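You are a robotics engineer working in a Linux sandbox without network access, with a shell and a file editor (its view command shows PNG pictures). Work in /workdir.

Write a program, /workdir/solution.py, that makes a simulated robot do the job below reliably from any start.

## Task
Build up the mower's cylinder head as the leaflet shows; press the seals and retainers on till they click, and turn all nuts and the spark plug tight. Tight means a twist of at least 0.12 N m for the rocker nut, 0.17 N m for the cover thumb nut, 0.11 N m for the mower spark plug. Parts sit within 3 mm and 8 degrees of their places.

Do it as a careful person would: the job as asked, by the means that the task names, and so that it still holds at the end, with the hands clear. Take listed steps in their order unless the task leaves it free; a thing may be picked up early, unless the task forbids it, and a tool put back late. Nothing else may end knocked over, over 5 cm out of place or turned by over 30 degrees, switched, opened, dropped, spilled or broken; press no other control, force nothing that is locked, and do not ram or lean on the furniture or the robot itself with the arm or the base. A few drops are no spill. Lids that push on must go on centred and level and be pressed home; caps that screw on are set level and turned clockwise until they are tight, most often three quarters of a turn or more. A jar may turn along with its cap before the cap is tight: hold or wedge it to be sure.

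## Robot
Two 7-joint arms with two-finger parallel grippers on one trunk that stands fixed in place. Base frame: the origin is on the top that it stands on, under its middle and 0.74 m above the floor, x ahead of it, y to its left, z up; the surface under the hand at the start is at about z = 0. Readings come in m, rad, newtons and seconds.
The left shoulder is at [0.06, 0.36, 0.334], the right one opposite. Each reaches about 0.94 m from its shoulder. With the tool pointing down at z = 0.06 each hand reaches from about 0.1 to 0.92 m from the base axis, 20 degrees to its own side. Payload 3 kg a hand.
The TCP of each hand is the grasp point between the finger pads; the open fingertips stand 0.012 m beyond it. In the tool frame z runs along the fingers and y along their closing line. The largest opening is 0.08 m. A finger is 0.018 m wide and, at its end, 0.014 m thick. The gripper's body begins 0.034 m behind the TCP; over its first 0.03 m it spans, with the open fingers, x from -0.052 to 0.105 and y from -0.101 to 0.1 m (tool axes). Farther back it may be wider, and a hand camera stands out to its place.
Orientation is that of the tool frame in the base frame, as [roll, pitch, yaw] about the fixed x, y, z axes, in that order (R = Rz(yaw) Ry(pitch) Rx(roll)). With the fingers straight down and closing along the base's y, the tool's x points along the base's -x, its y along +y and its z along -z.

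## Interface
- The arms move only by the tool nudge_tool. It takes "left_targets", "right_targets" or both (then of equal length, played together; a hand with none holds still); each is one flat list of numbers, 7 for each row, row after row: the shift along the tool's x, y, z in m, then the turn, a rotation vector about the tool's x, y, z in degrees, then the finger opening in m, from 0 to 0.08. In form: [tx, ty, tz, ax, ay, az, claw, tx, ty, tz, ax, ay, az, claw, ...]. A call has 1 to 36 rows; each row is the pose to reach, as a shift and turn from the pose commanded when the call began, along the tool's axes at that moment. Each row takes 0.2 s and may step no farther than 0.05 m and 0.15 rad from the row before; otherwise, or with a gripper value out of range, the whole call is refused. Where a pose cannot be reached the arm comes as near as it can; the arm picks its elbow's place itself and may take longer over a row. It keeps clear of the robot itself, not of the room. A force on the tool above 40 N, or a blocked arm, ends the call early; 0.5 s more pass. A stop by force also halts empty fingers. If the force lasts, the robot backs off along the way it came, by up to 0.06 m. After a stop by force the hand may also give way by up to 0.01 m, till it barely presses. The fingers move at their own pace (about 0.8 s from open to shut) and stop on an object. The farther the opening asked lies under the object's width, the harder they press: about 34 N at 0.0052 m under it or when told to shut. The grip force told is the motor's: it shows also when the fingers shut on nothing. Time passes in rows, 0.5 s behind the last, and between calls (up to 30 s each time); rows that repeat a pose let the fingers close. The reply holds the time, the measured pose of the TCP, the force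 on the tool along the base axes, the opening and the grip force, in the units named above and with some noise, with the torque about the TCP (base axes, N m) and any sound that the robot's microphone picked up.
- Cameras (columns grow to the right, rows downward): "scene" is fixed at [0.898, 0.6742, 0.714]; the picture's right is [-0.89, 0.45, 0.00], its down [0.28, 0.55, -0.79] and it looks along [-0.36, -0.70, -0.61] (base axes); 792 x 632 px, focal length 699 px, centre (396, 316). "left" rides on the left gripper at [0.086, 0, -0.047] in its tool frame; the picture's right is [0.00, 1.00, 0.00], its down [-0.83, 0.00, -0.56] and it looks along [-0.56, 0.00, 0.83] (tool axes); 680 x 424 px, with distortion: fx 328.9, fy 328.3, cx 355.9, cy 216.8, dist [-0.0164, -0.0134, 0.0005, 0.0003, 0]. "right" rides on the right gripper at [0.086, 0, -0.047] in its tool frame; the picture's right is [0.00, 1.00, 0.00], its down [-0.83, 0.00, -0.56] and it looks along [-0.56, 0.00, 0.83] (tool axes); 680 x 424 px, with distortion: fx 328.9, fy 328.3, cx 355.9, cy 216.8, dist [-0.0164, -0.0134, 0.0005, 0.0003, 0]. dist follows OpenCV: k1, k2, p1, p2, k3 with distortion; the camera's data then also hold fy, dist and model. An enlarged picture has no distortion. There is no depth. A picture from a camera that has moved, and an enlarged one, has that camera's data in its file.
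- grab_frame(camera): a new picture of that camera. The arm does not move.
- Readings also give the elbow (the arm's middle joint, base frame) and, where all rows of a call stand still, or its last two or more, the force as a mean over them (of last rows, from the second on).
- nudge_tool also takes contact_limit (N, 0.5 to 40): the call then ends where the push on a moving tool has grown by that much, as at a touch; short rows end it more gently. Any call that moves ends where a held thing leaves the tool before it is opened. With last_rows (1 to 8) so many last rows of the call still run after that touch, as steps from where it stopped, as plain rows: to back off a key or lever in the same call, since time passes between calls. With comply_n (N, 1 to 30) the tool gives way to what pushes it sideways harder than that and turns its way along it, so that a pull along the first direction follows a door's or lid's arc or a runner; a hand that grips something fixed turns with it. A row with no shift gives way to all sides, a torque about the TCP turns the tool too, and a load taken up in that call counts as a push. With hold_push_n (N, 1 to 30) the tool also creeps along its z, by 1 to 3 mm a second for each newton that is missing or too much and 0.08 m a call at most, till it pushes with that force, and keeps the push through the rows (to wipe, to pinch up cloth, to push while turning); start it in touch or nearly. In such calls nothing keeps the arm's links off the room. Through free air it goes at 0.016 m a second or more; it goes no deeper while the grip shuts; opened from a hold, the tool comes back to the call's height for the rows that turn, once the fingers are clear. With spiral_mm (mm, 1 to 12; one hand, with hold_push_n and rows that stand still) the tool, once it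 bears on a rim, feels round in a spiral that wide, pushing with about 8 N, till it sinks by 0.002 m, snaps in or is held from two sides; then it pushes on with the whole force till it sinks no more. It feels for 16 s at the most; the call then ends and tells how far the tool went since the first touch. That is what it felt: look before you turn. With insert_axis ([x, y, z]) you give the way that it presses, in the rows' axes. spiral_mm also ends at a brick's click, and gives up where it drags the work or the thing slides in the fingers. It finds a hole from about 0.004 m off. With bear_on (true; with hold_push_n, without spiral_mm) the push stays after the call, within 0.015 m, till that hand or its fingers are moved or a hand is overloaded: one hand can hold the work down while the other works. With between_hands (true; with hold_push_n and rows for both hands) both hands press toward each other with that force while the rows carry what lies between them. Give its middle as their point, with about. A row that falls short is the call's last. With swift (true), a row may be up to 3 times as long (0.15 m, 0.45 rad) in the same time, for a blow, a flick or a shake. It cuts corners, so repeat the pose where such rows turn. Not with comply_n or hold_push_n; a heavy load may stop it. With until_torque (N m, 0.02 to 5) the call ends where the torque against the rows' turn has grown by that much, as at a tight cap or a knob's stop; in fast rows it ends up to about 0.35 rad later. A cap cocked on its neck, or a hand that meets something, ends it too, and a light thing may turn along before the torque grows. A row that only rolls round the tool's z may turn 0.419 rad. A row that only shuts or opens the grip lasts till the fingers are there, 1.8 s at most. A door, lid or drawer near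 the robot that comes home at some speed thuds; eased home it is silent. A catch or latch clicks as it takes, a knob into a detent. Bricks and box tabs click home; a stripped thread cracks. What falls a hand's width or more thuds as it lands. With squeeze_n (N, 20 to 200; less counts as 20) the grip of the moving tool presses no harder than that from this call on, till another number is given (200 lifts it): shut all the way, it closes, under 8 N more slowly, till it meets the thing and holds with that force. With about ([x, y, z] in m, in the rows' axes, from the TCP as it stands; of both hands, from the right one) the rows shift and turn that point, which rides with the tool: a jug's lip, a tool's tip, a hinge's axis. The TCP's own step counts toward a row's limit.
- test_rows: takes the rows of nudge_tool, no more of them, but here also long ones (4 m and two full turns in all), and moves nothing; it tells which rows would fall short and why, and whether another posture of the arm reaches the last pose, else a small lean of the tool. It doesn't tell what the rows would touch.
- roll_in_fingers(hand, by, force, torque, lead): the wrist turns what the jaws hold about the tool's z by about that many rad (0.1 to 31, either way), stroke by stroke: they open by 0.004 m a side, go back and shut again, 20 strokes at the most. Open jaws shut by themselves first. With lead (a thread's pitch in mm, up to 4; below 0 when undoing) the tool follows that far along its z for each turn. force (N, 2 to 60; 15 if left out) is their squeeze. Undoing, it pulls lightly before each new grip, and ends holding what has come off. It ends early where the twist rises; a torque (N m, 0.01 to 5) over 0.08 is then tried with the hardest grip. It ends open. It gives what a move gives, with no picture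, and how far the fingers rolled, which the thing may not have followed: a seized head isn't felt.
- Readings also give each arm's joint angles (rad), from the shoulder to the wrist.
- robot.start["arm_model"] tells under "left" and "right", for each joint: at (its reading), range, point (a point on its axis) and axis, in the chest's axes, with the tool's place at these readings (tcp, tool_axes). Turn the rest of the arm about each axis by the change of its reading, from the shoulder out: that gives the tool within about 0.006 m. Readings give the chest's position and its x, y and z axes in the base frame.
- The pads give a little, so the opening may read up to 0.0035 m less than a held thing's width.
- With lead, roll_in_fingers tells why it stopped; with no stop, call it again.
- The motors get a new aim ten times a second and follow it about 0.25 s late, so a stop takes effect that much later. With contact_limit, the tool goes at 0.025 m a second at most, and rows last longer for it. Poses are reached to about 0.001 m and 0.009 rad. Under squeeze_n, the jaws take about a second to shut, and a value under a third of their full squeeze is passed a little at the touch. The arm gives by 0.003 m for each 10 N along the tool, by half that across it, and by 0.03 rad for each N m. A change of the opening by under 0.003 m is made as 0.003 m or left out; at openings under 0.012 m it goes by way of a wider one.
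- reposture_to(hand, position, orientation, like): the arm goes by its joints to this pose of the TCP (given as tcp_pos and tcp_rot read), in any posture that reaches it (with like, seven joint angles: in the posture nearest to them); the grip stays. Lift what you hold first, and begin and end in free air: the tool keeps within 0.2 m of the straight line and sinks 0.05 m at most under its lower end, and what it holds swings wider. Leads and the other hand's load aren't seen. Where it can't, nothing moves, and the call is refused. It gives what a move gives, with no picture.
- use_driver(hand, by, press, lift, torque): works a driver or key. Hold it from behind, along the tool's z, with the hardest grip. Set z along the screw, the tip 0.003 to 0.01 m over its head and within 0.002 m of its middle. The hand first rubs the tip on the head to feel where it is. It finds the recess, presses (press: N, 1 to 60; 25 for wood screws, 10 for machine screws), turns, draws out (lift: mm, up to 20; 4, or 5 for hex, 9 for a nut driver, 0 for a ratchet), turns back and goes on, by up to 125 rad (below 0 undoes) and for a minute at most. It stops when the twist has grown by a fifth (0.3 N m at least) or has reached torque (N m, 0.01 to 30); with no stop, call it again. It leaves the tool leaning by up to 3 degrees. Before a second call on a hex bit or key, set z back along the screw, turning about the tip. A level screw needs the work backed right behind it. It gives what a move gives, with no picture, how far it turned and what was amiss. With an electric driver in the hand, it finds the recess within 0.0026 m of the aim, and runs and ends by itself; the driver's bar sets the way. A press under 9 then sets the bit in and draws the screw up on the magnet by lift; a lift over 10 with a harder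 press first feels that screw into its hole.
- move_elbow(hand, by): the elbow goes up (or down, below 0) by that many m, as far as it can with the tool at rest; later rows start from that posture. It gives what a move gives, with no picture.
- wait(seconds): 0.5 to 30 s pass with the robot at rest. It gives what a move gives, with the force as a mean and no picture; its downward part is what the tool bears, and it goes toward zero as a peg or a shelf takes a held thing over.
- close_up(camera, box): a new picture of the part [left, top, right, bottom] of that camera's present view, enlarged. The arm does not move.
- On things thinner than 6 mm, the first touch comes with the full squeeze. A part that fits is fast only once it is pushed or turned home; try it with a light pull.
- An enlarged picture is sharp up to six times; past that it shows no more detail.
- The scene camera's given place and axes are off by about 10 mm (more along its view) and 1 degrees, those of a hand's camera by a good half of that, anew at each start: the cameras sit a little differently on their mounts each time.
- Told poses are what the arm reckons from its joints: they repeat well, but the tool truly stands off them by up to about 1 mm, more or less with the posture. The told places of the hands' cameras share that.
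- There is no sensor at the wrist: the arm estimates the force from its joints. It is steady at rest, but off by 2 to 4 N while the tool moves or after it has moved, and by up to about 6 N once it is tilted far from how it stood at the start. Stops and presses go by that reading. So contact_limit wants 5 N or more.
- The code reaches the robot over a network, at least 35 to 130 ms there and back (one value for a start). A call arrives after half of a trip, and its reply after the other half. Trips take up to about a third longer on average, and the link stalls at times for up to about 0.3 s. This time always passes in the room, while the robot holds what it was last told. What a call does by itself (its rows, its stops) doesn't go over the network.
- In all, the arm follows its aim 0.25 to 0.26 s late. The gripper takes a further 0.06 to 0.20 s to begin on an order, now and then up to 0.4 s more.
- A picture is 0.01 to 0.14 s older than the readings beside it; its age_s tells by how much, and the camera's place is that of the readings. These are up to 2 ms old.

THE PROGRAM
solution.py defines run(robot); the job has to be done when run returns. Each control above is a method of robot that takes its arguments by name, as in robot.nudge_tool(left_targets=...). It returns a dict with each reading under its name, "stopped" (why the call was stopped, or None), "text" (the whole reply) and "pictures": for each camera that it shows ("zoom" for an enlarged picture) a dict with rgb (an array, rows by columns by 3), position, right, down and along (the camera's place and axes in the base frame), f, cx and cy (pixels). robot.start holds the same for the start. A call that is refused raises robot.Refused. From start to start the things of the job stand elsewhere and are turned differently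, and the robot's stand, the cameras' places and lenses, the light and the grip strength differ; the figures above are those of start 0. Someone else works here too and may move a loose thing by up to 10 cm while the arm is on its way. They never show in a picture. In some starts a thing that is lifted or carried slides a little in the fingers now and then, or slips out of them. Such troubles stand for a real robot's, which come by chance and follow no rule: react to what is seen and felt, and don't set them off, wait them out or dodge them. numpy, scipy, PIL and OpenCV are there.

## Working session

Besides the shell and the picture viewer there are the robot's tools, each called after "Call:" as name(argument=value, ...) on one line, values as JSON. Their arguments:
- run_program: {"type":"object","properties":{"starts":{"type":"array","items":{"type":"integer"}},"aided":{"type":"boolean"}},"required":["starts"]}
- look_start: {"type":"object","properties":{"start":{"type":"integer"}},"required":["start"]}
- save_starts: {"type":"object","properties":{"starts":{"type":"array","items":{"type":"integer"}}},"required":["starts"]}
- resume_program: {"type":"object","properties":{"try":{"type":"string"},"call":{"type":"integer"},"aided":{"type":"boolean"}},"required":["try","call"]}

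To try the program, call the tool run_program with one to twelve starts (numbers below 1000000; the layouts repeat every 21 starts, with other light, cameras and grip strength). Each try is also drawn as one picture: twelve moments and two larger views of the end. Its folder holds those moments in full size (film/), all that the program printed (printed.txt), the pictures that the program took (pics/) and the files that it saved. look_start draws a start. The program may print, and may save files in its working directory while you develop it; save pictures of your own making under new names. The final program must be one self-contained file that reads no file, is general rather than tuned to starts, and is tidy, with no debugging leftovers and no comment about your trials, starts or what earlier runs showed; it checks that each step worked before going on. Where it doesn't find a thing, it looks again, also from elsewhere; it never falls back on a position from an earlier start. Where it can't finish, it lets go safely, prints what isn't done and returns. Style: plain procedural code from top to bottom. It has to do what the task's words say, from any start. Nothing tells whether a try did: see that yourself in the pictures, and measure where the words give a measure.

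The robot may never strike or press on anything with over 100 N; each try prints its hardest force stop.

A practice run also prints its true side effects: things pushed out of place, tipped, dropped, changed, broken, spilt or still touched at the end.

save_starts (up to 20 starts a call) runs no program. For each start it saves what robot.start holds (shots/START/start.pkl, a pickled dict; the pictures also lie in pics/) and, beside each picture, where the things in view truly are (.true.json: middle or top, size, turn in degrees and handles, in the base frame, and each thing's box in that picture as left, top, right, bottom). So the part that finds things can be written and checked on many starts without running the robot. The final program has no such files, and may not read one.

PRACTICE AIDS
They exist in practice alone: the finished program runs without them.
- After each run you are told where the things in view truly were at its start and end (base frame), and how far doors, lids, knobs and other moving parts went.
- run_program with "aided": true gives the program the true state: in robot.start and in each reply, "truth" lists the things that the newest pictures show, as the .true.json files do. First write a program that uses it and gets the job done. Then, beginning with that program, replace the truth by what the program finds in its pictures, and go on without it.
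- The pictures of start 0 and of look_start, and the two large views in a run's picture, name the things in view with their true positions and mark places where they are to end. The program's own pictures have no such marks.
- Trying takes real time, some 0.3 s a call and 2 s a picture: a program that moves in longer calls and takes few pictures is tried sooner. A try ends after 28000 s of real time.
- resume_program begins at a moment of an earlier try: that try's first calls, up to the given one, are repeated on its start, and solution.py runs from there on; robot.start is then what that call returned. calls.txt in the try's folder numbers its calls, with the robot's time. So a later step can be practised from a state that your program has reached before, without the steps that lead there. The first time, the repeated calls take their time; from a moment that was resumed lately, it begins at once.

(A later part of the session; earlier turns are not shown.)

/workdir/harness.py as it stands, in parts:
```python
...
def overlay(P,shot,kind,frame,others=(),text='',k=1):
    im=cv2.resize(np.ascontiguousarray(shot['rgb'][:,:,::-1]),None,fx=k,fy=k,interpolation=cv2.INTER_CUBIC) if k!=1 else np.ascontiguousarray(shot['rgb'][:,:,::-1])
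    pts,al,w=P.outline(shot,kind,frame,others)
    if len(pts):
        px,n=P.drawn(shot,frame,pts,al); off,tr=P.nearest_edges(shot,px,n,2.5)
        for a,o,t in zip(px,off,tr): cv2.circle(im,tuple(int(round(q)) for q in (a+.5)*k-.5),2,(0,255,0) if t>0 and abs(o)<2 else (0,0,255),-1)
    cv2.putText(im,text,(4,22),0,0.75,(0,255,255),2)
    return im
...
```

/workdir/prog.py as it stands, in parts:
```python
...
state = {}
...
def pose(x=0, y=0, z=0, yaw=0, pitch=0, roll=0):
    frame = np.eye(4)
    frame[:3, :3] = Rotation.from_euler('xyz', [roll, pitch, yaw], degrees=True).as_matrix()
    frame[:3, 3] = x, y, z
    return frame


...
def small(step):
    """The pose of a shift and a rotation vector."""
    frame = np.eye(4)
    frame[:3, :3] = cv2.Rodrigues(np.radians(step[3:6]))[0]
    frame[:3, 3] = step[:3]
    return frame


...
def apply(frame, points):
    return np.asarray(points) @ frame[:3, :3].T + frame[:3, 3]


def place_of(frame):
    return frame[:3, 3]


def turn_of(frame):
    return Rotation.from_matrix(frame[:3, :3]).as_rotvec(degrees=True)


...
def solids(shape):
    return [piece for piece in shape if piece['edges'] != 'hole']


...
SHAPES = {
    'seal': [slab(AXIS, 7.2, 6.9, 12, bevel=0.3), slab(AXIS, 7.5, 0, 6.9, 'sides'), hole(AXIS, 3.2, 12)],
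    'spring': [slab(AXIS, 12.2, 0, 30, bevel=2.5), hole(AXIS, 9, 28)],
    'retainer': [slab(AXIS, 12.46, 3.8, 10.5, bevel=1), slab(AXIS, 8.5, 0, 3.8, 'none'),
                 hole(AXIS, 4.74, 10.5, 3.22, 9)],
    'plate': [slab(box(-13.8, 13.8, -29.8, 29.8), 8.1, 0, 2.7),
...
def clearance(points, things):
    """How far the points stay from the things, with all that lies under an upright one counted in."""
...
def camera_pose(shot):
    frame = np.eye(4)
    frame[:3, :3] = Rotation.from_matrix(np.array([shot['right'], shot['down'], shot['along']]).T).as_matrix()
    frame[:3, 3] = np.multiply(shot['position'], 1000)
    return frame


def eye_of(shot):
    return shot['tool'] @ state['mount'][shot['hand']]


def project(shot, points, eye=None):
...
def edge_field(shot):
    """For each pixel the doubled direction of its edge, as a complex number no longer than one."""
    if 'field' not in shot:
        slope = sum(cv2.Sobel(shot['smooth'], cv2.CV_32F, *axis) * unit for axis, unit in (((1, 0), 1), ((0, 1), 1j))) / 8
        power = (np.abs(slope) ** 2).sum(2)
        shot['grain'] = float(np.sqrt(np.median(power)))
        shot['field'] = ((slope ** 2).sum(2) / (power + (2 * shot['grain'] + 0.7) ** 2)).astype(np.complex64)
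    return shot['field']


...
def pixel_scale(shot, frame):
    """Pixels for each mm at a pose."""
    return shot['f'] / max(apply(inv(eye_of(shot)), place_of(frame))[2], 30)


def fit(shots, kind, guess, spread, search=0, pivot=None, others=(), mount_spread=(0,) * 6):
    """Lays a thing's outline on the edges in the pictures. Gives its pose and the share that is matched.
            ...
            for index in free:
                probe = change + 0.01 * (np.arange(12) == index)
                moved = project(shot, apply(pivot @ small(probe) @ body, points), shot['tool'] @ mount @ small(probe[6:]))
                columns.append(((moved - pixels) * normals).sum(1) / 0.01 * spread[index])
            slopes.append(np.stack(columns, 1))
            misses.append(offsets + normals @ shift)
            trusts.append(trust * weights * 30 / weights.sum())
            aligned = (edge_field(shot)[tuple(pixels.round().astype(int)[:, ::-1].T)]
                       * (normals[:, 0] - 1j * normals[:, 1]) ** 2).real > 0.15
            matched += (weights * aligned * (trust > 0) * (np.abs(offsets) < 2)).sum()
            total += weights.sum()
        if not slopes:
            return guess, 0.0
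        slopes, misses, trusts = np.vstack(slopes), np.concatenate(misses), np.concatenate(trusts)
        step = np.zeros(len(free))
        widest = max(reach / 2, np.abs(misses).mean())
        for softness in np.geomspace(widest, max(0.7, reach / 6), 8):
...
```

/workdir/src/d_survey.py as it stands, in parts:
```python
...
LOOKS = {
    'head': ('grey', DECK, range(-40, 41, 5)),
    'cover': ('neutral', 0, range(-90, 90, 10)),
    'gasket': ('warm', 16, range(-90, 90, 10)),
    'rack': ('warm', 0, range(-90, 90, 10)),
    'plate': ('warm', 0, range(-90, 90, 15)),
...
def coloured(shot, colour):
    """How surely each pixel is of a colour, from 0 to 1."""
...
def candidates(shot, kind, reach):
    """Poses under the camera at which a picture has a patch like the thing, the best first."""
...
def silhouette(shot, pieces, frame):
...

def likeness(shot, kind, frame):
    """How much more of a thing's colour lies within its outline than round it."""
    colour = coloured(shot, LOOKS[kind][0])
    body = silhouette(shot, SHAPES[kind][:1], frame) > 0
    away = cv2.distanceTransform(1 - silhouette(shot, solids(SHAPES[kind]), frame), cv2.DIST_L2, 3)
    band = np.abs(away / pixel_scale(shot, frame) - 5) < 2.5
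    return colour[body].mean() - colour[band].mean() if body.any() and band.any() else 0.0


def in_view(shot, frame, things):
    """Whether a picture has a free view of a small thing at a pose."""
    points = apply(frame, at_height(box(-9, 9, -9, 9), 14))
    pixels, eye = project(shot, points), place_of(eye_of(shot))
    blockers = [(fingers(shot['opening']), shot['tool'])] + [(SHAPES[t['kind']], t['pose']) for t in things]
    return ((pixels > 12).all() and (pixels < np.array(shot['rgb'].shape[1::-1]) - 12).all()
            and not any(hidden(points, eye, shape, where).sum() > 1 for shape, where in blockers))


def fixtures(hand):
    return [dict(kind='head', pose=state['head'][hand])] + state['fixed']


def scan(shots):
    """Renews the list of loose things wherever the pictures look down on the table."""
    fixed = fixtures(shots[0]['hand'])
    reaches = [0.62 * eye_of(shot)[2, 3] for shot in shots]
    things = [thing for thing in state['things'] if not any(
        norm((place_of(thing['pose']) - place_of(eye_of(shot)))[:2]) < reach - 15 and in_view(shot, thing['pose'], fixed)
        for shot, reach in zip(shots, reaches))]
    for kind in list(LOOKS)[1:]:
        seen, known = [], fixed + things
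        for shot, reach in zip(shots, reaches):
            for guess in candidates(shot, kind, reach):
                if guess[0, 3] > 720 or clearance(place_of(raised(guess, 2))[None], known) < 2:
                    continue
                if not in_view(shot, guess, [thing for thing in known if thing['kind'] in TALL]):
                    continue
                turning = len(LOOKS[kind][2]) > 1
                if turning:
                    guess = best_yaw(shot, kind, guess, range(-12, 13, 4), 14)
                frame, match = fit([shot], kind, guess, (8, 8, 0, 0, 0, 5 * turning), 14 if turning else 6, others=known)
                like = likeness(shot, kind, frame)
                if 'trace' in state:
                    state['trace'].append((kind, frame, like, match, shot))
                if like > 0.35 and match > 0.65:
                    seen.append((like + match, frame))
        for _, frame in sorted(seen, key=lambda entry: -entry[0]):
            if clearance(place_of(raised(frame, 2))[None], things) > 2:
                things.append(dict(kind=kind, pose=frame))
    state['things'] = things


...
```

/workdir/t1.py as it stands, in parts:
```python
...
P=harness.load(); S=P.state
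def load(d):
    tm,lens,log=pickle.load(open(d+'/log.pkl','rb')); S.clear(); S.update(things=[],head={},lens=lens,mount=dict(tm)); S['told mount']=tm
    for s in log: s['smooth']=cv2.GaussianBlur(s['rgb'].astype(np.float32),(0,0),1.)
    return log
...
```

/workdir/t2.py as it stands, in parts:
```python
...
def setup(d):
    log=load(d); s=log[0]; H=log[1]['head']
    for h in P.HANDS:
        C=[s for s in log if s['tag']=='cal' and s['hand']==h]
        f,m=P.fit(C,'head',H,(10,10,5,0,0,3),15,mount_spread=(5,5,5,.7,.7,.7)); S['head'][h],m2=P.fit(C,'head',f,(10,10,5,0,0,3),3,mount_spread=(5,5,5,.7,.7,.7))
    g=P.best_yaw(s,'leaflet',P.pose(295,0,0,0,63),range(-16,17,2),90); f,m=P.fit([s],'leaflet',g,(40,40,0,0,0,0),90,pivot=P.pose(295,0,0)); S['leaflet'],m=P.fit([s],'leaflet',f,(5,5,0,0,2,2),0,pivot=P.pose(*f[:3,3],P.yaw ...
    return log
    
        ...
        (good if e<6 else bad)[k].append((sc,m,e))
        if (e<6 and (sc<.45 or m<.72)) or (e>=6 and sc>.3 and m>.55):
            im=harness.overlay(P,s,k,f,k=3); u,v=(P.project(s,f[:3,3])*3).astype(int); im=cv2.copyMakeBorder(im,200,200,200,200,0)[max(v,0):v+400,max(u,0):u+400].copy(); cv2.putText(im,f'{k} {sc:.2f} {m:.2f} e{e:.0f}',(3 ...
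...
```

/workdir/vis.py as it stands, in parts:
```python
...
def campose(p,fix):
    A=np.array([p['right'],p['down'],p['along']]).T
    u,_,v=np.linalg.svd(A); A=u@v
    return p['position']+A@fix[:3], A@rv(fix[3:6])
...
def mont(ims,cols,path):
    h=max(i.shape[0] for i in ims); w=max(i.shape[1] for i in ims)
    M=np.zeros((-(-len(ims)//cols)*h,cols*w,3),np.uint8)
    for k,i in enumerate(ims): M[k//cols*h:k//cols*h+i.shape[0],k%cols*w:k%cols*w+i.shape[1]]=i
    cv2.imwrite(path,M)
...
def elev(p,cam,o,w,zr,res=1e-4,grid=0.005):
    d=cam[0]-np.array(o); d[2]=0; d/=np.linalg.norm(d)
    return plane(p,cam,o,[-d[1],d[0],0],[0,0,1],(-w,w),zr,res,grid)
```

View /workdir/pics/a.png

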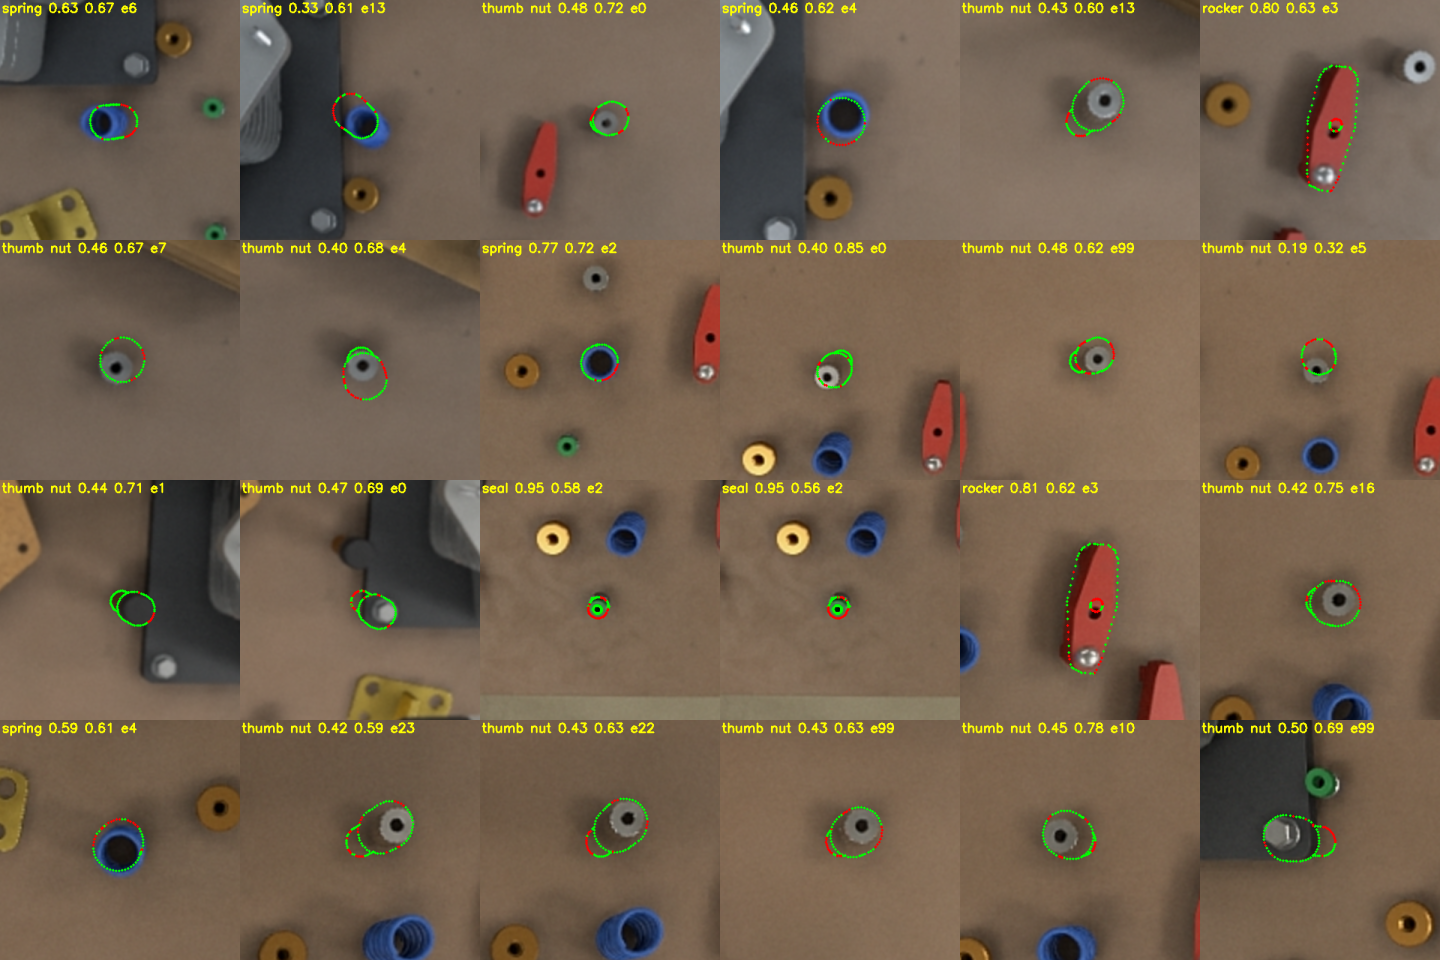

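```bash
cd /workdir; python - <<'E'
s=open('src/d_survey.py').read()
a=s.index('def likeness('); b=s.index('def in_view(')
s=s[:a]+'''def centre_on_colour(shot, kind, frame, search):
    """Shifts a thing to where its colour fills its outline best and stays out of the band round it."""
    scale = pixel_scale(shot, frame)
    body = silhouette(shot, SHAPES[kind][:1], frame)
    away = cv2.distanceTransform(1 - silhouette(shot, solids(SHAPES[kind]), frame), cv2.DIST_L2, 3) / scale
    band = (away > 1) & (away < 7)
    if not body.any() or not band.any():
        return frame, 0.0
    u, v, wide, high = cv2.boundingRect(band.astype(np.uint8) | body)
    kernel = (body / body.sum() - band / band.sum()).astype(np.float32)[v:v + high, u:u + wide]
    span = int(search * scale)
    patch = np.pad(coloured(shot, LOOKS[kind][0]), span)[v:v + high + 2 * span, u:u + wide + 2 * span]
    _, likeness, _, best = cv2.minMaxLoc(cv2.matchTemplate(patch, kernel, cv2.TM_CCORR))
    pixels = project(shot, apply(frame, [0, 0, SHAPES[kind][0]['top']]) + np.eye(3) * [1, 1, 0])
    shift = np.linalg.solve((pixels[:2] - pixels[2]).T, np.subtract(best, span))
    return pose(*shift) @ frame, likeness


'''+s[b:]
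a=s.index('def scan(')
s=s[:a]+'''def room(thing, things):
    """How far the middle of a thing's foot is from other things."""
    return clearance(place_of(thing['pose'])[None] + [0, 0, 2], things)


def recognise(shot, kind, guess, others):
    """The thing that a picture from above shows near a guess, with a measure of how sure that is."""
    turns = range(-12, 13, 4) if len(LOOKS[kind][2]) > 1 else [0]
    frame, likeness = max((centre_on_colour(shot, kind, guess @ pose(yaw=turn), 18) for turn in turns),
                          key=lambda entry: entry[1])
    frame, match = fit([shot], kind, frame, (1.5, 1.5, 0, 0, 0, 3 * (len(turns) > 1)), others=others)
    if 'trace' in state:
        state['trace'].append((kind, frame, likeness, match, shot))
    return dict(kind=kind, pose=frame, sure=likeness * match)


def scan(shots):
    """Renews the list of loose things wherever the pictures look down on the table."""
    fixed = fixtures(shots[0]['hand'])
    pool = []
    for thing in state['things']:
        views = [shot for shot in shots if in_view(shot, thing['pose'], fixed + state['things'], thing)]
        faces = [coloured(shot, LOOKS[thing['kind']][0])[silhouette(shot, SHAPES[thing['kind']][:1], thing['pose']) > 0]
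                 for shot in views]
        if not views or max(face.mean() for face in faces) > 0.3:
            pool.append(dict(thing, sure=min(thing['sure'], 0.5)))
    things = []
    for kinds in (('cover', 'gasket', 'rack'), ('plate', 'rocker'), ROUND):
        known = fixed + things
        rivals = [thing for thing in pool if thing['kind'] in kinds]
        for shot in shots:
            for kind in kinds:
                for guess in candidates(shot, kind, 0.62 * eye_of(shot)[2, 3]):
                    if guess[0, 3] < 720 and in_view(shot, guess, known):
                        rivals.append(recognise(shot, kind, guess, known))
        for thing in sorted(rivals, key=lambda rival: -rival['sure']):
            if thing['sure'] > 0.33 and room(thing, fixed + things) > 5:
                things.append(thing)
    state['things'] = things


ROUND = ('spring', 'retainer', 'thumb nut', 'rocker nut', 'seal')
'''
s=s.replace('''def in_view(shot, frame, things):''','''def in_view(shot, frame, things, itself=None):''').replace("for t in things]\n    return ((pixels","for t in things if t is not itself]\n    return ((pixels")
open('src/d_survey.py','w').write(s)
s=open('src/c_vision.py').read()
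s=s.replace("""(power + (2 * shot['grain'] + 0.7) ** 2))""","""(power + np.sqrt(power) * 5 + (2 * shot['grain'] + 0.7) ** 2))""").replace(".real > 0.15",".real > 0.08")
open('src/c_vision.py','w').write(s)
s=open('t2.py').read()
s=s.replace("(e<6 and (sc<.45 or m<.72)) or (e>=6 and sc>.3 and m>.55)","(e<6 and sc*m<.5) or (e>=6 and sc*m>.3 and not (k=='thumb nut' and any(q[0]=='rocker nut' and np.linalg.norm(c-f[:2,3])<14 for q,c in T.items())))")
open('t2.py','w').write(s)
E
cat src/[a-z]_*.py > prog.py; python t2.py | tail -50
```

```text
runs/019_start2 5.0 {'cover': 1, 'rack': 1, 'gasket': 1, 'plate': 1, 'rocker': 2, 'retainer': 2, 'seal': 2, 'spring': 2, 'rocker nut': 2, 'thumb nut': 2}
runs/019_start5 4.9 {'cover': 1, 'rack': 1, 'gasket': 1, 'plate': 1, 'rocker': 2, 'seal': 2, 'retainer': 2, 'rocker nut': 2, 'spring': 2, 'thumb nut': 2}
runs/019_start7 4.6 {'cover': 1, 'rack': 1, 'gasket': 1, 'plate': 1, 'rocker': 2, 'seal': 2, 'retainer': 2, 'rocker nut': 2, 'spring': 2, 'thumb nut': 2}
runs/019_start9 4.6 {'cover': 1, 'rack': 1, 'gasket': 1, 'plate': 1, 'rocker': 2, 'seal': 2, 'retainer': 2, 'rocker nut': 2, 'thumb nut': 2, 'spring': 2}
1.0848848819732666 184
rack 15 [0.71 0.81 0.  ] [0.86 1.   3.91] | bad 58 [ 0.79  0.63 99.  ]
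cover 16 [0.76 0.86 0.05] [0.92 1.   1.47] | bad 7 [ 0.55  0.44 99.  ]
gasket 11 [0.65 0.96 0.08] [0.84 1.   1.77] | bad 13 [ 0.45  0.33 99.  ]
rocker 44 [0.78 0.64 0.23] [0.89 0.99 3.16] | bad 0 
plate 23 [0.71 0.95 0.35] [0.95 1.   2.25] | bad 0 
spring 76 [0.69 0.63 0.08] [0.96 1.   2.14] | bad 0 
retainer 58 [0.88 0.77 0.25] [0.99 1.   2.32] | bad 143 [ 0.53  0.84 99.  ]
rocker nut 49 [0.65 0.95 0.03] [0.96 1.   1.72] | bad 236 [ 0.94  1.   99.  ]
seal 64 [0.94 0.58 0.07] [1.   1.   1.79] | bad 0 
thumb nut 34 [0.53 0.67 0.  ] [0.82 1.   1.73] | bad 255 [ 0.59  0.86 99.  ]
```

View /workdir/pics/a.png

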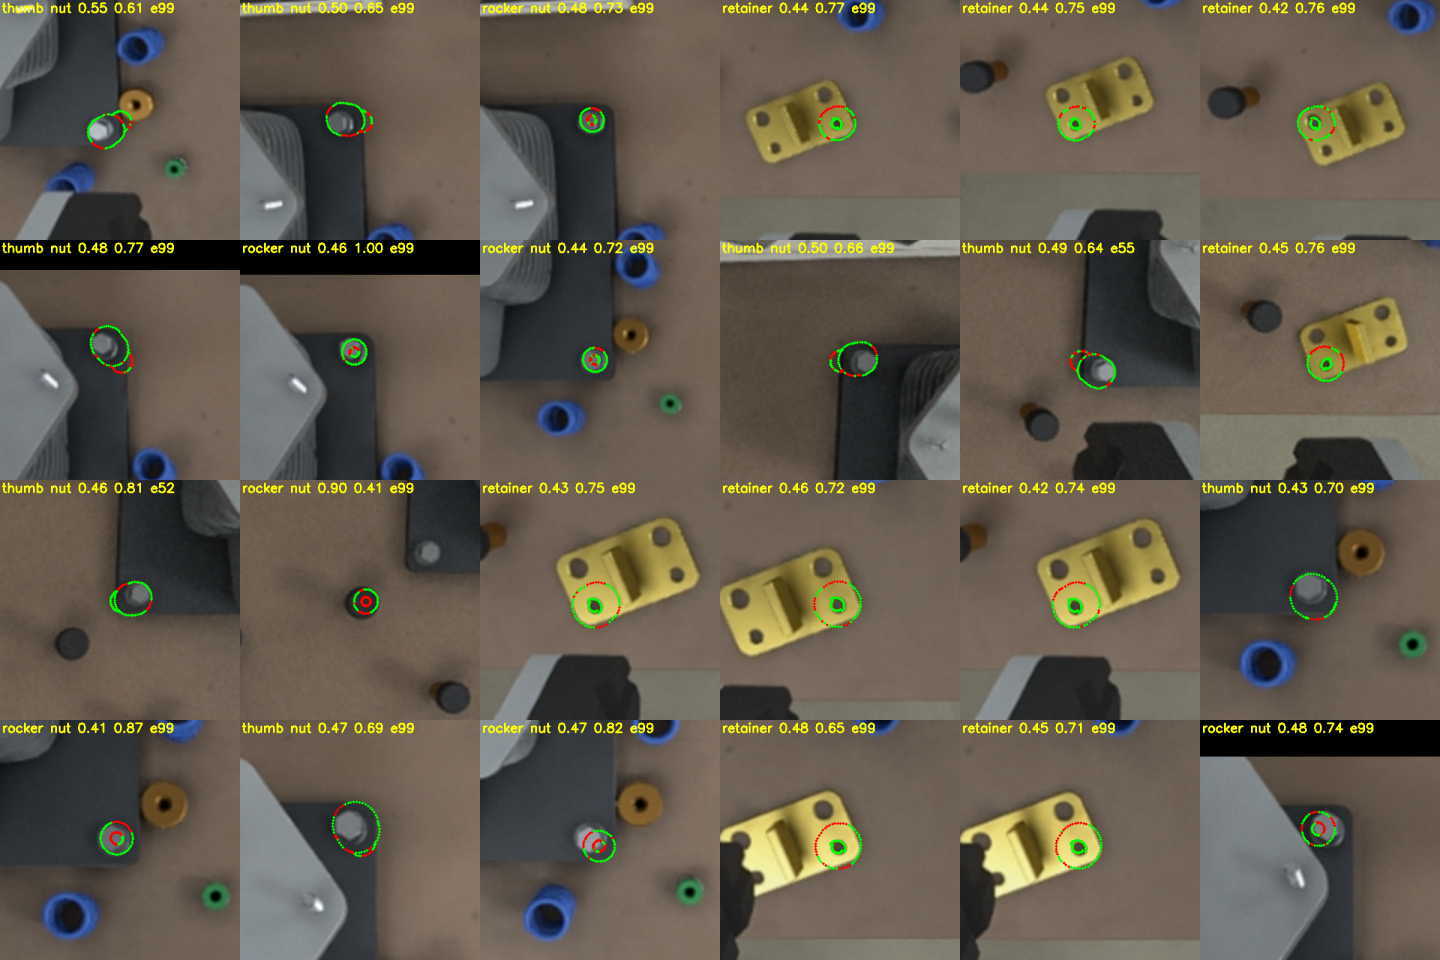

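```bash
cd /workdir; cat > t3.py <<'E'
from t2 import *
from numpy.linalg import inv
ims=[]
for d in sorted(glob.glob('runs/019*')):
    log=setup(d); S['fixed']=[dict(kind='leaflet',pose=S['leaflet'])]
    P.scan([s for s in log if s['tag']=='survey']); R=[t for t in S['things'] if t['kind']=='rack'][0]['pose']
    sh=[s for s in log if s['hand']=='left' and s['tag'] in('survey','near','zoom') and np.linalg.norm(P.eye_of(s)[:2,3]-R[:2,3])<220 and (s['tag']!='zoom' or s['kind']=='rack')]
    R,m=P.fit(sh,'rack',R,(3,3,1,0,0,3)); print(d,len(sh),R[:3,3].round(1),round(m,2)); O=[dict(kind='rack',pose=R)]
    for k,y,z in (('pushrod',-49,8),('pushrod',-7,8),('plug',47.5,26)):
        f,m=P.fit(sh,k,R@P.pose(0,y,z),(2,2,1.5,2,2,0),2,others=O); q=inv(R)@f; print('   ',k,q[:3,3].round(1),P.apply(q,[0,0,32 if k!='plug' else 14]).round(1),P.turn_of(q).round(1),round(m,2))
        if k=='plug': ims+=[harness.overlay(P,s,k,f,O,k=1) for s in sh if s['tag']=='zoom']
# old pictures
import vis
xl,xr=pickle.load(open('cal.pkl','rb'))
def old(p):
    p=dict(p); f=P.camera_pose(p); c=f@P.small([*xl[:3]*1000,*np.degrees(xl[3:6])]); T=np.eye(4); T[:3,:3]=p['R']; T[:3,3]=p['tcp']*1000; S['mount']['left']=inv(T)@c
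    p.update(tool=T,opening=p.get('w',.08)*1000,smooth=cv2.GaussianBlur(p['rgb'].astype(np.float32),(0,0),1.)); return p
L=pickle.load(open('runs/004_start0/log.pkl','rb'))
for p in L: p['off']=-.5
E=[vis.elev(L[i],vis.campose(L[i],xl[:6]),[.3733,.375,0],.025,(.03,.1),1.4e-4) for i in (38,39)]
L=pickle.load(open('runs/018_start0/log.pkl','rb')); p=L[0]; p['off']=-.5
L2=pickle.load(open('runs/017_start0/log.pkl','rb'))
H=P.pose(415.83,-60.12,85.5,.3)
for p,z in ((L[0],-36),(L[1],-36),(L2[4],-29),(L2[3],-20)):
    s=old(p); f,m=P.fit([s],'plug',H@P.pose(94,0,z),(.3,.3,5,0,0,0),6,others=[dict(kind='head',pose=H)]); print((inv(H)@f)[:3,3].round(1),m); ims.append(harness.overlay(P,s,'plug',f,[dict(kind='head',pose=H)]))
harness.mont(ims+E,4,'pics/a.png',.65)
E
python t3.py
```

```text
runs/019_start2 4 [252.9 297.8  -2.3] 0.91
    pushrod [  2.7 -50.7   8.9] [  2.  -51.2  40.8] [ 1.  -1.2  0. ] 0.66
    pushrod [ -0.3 -10.    9.4] [  0.4 -10.4  41.4] [0.7 1.2 0. ] 0.93
    plug [-0.3 43.2 26.9] [-0.3 43.2 40.9] [-0.2  0.3  0. ] 0.76
runs/019_start5 3 [288.1 334.2  -0.5] 0.96
    pushrod [ -0.5 -48.9   8.3] [  0.2 -50.   40.2] [2.1 1.3 0. ] 0.96
    pushrod [-0.4 -8.4  7.9] [ 0.3 -9.  39.9] [1.2 1.3 0. ] 0.92
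    plug [ 0.  44.1 26.1] [ 0.  44.3 40.1] [-0.6  0.   0. ] 0.79
runs/019_start7 6 [347.4 404.8  -2.1] 0.88
    pushrod [  1.3 -50.7   5.9] [  0.3 -51.   37.9] [ 0.5 -1.8 -0. ] 0.92
    pushrod [ 0.1 -8.3  9.6] [ 0.6 -9.2 41.6] [1.6 1.  0. ] 0.98
    plug [ 0.6 43.9 28.4] [ 0.5 43.9 42.4] [-0.  -0.4  0. ] 0.76
runs/019_start9 9 [390.7 217.4  -2.2] 0.93
    pushrod [  0.2 -49.2   9.5] [  0.7 -50.   41.5] [ 1.4  0.8 -0. ] 0.95
    pushrod [ 0.7 -8.3  9.6] [ 1.  -8.7 41.6] [ 0.6  0.5 -0. ] 0.92
    plug [-0.3 44.7 27.5] [-0.2 45.  41.5] [-1.1  0.4 -0. ] 0.73
[ 94.4  -0.4 -35. ] 0.5461506452833341
[ 94.5  -0.4 -35.5] 0.5031056210115055
[ 94.   -0.5 -29.5] 0.6156294317617119
[ 94.1  -0.3 -20.2] 0.6481057068648638
```

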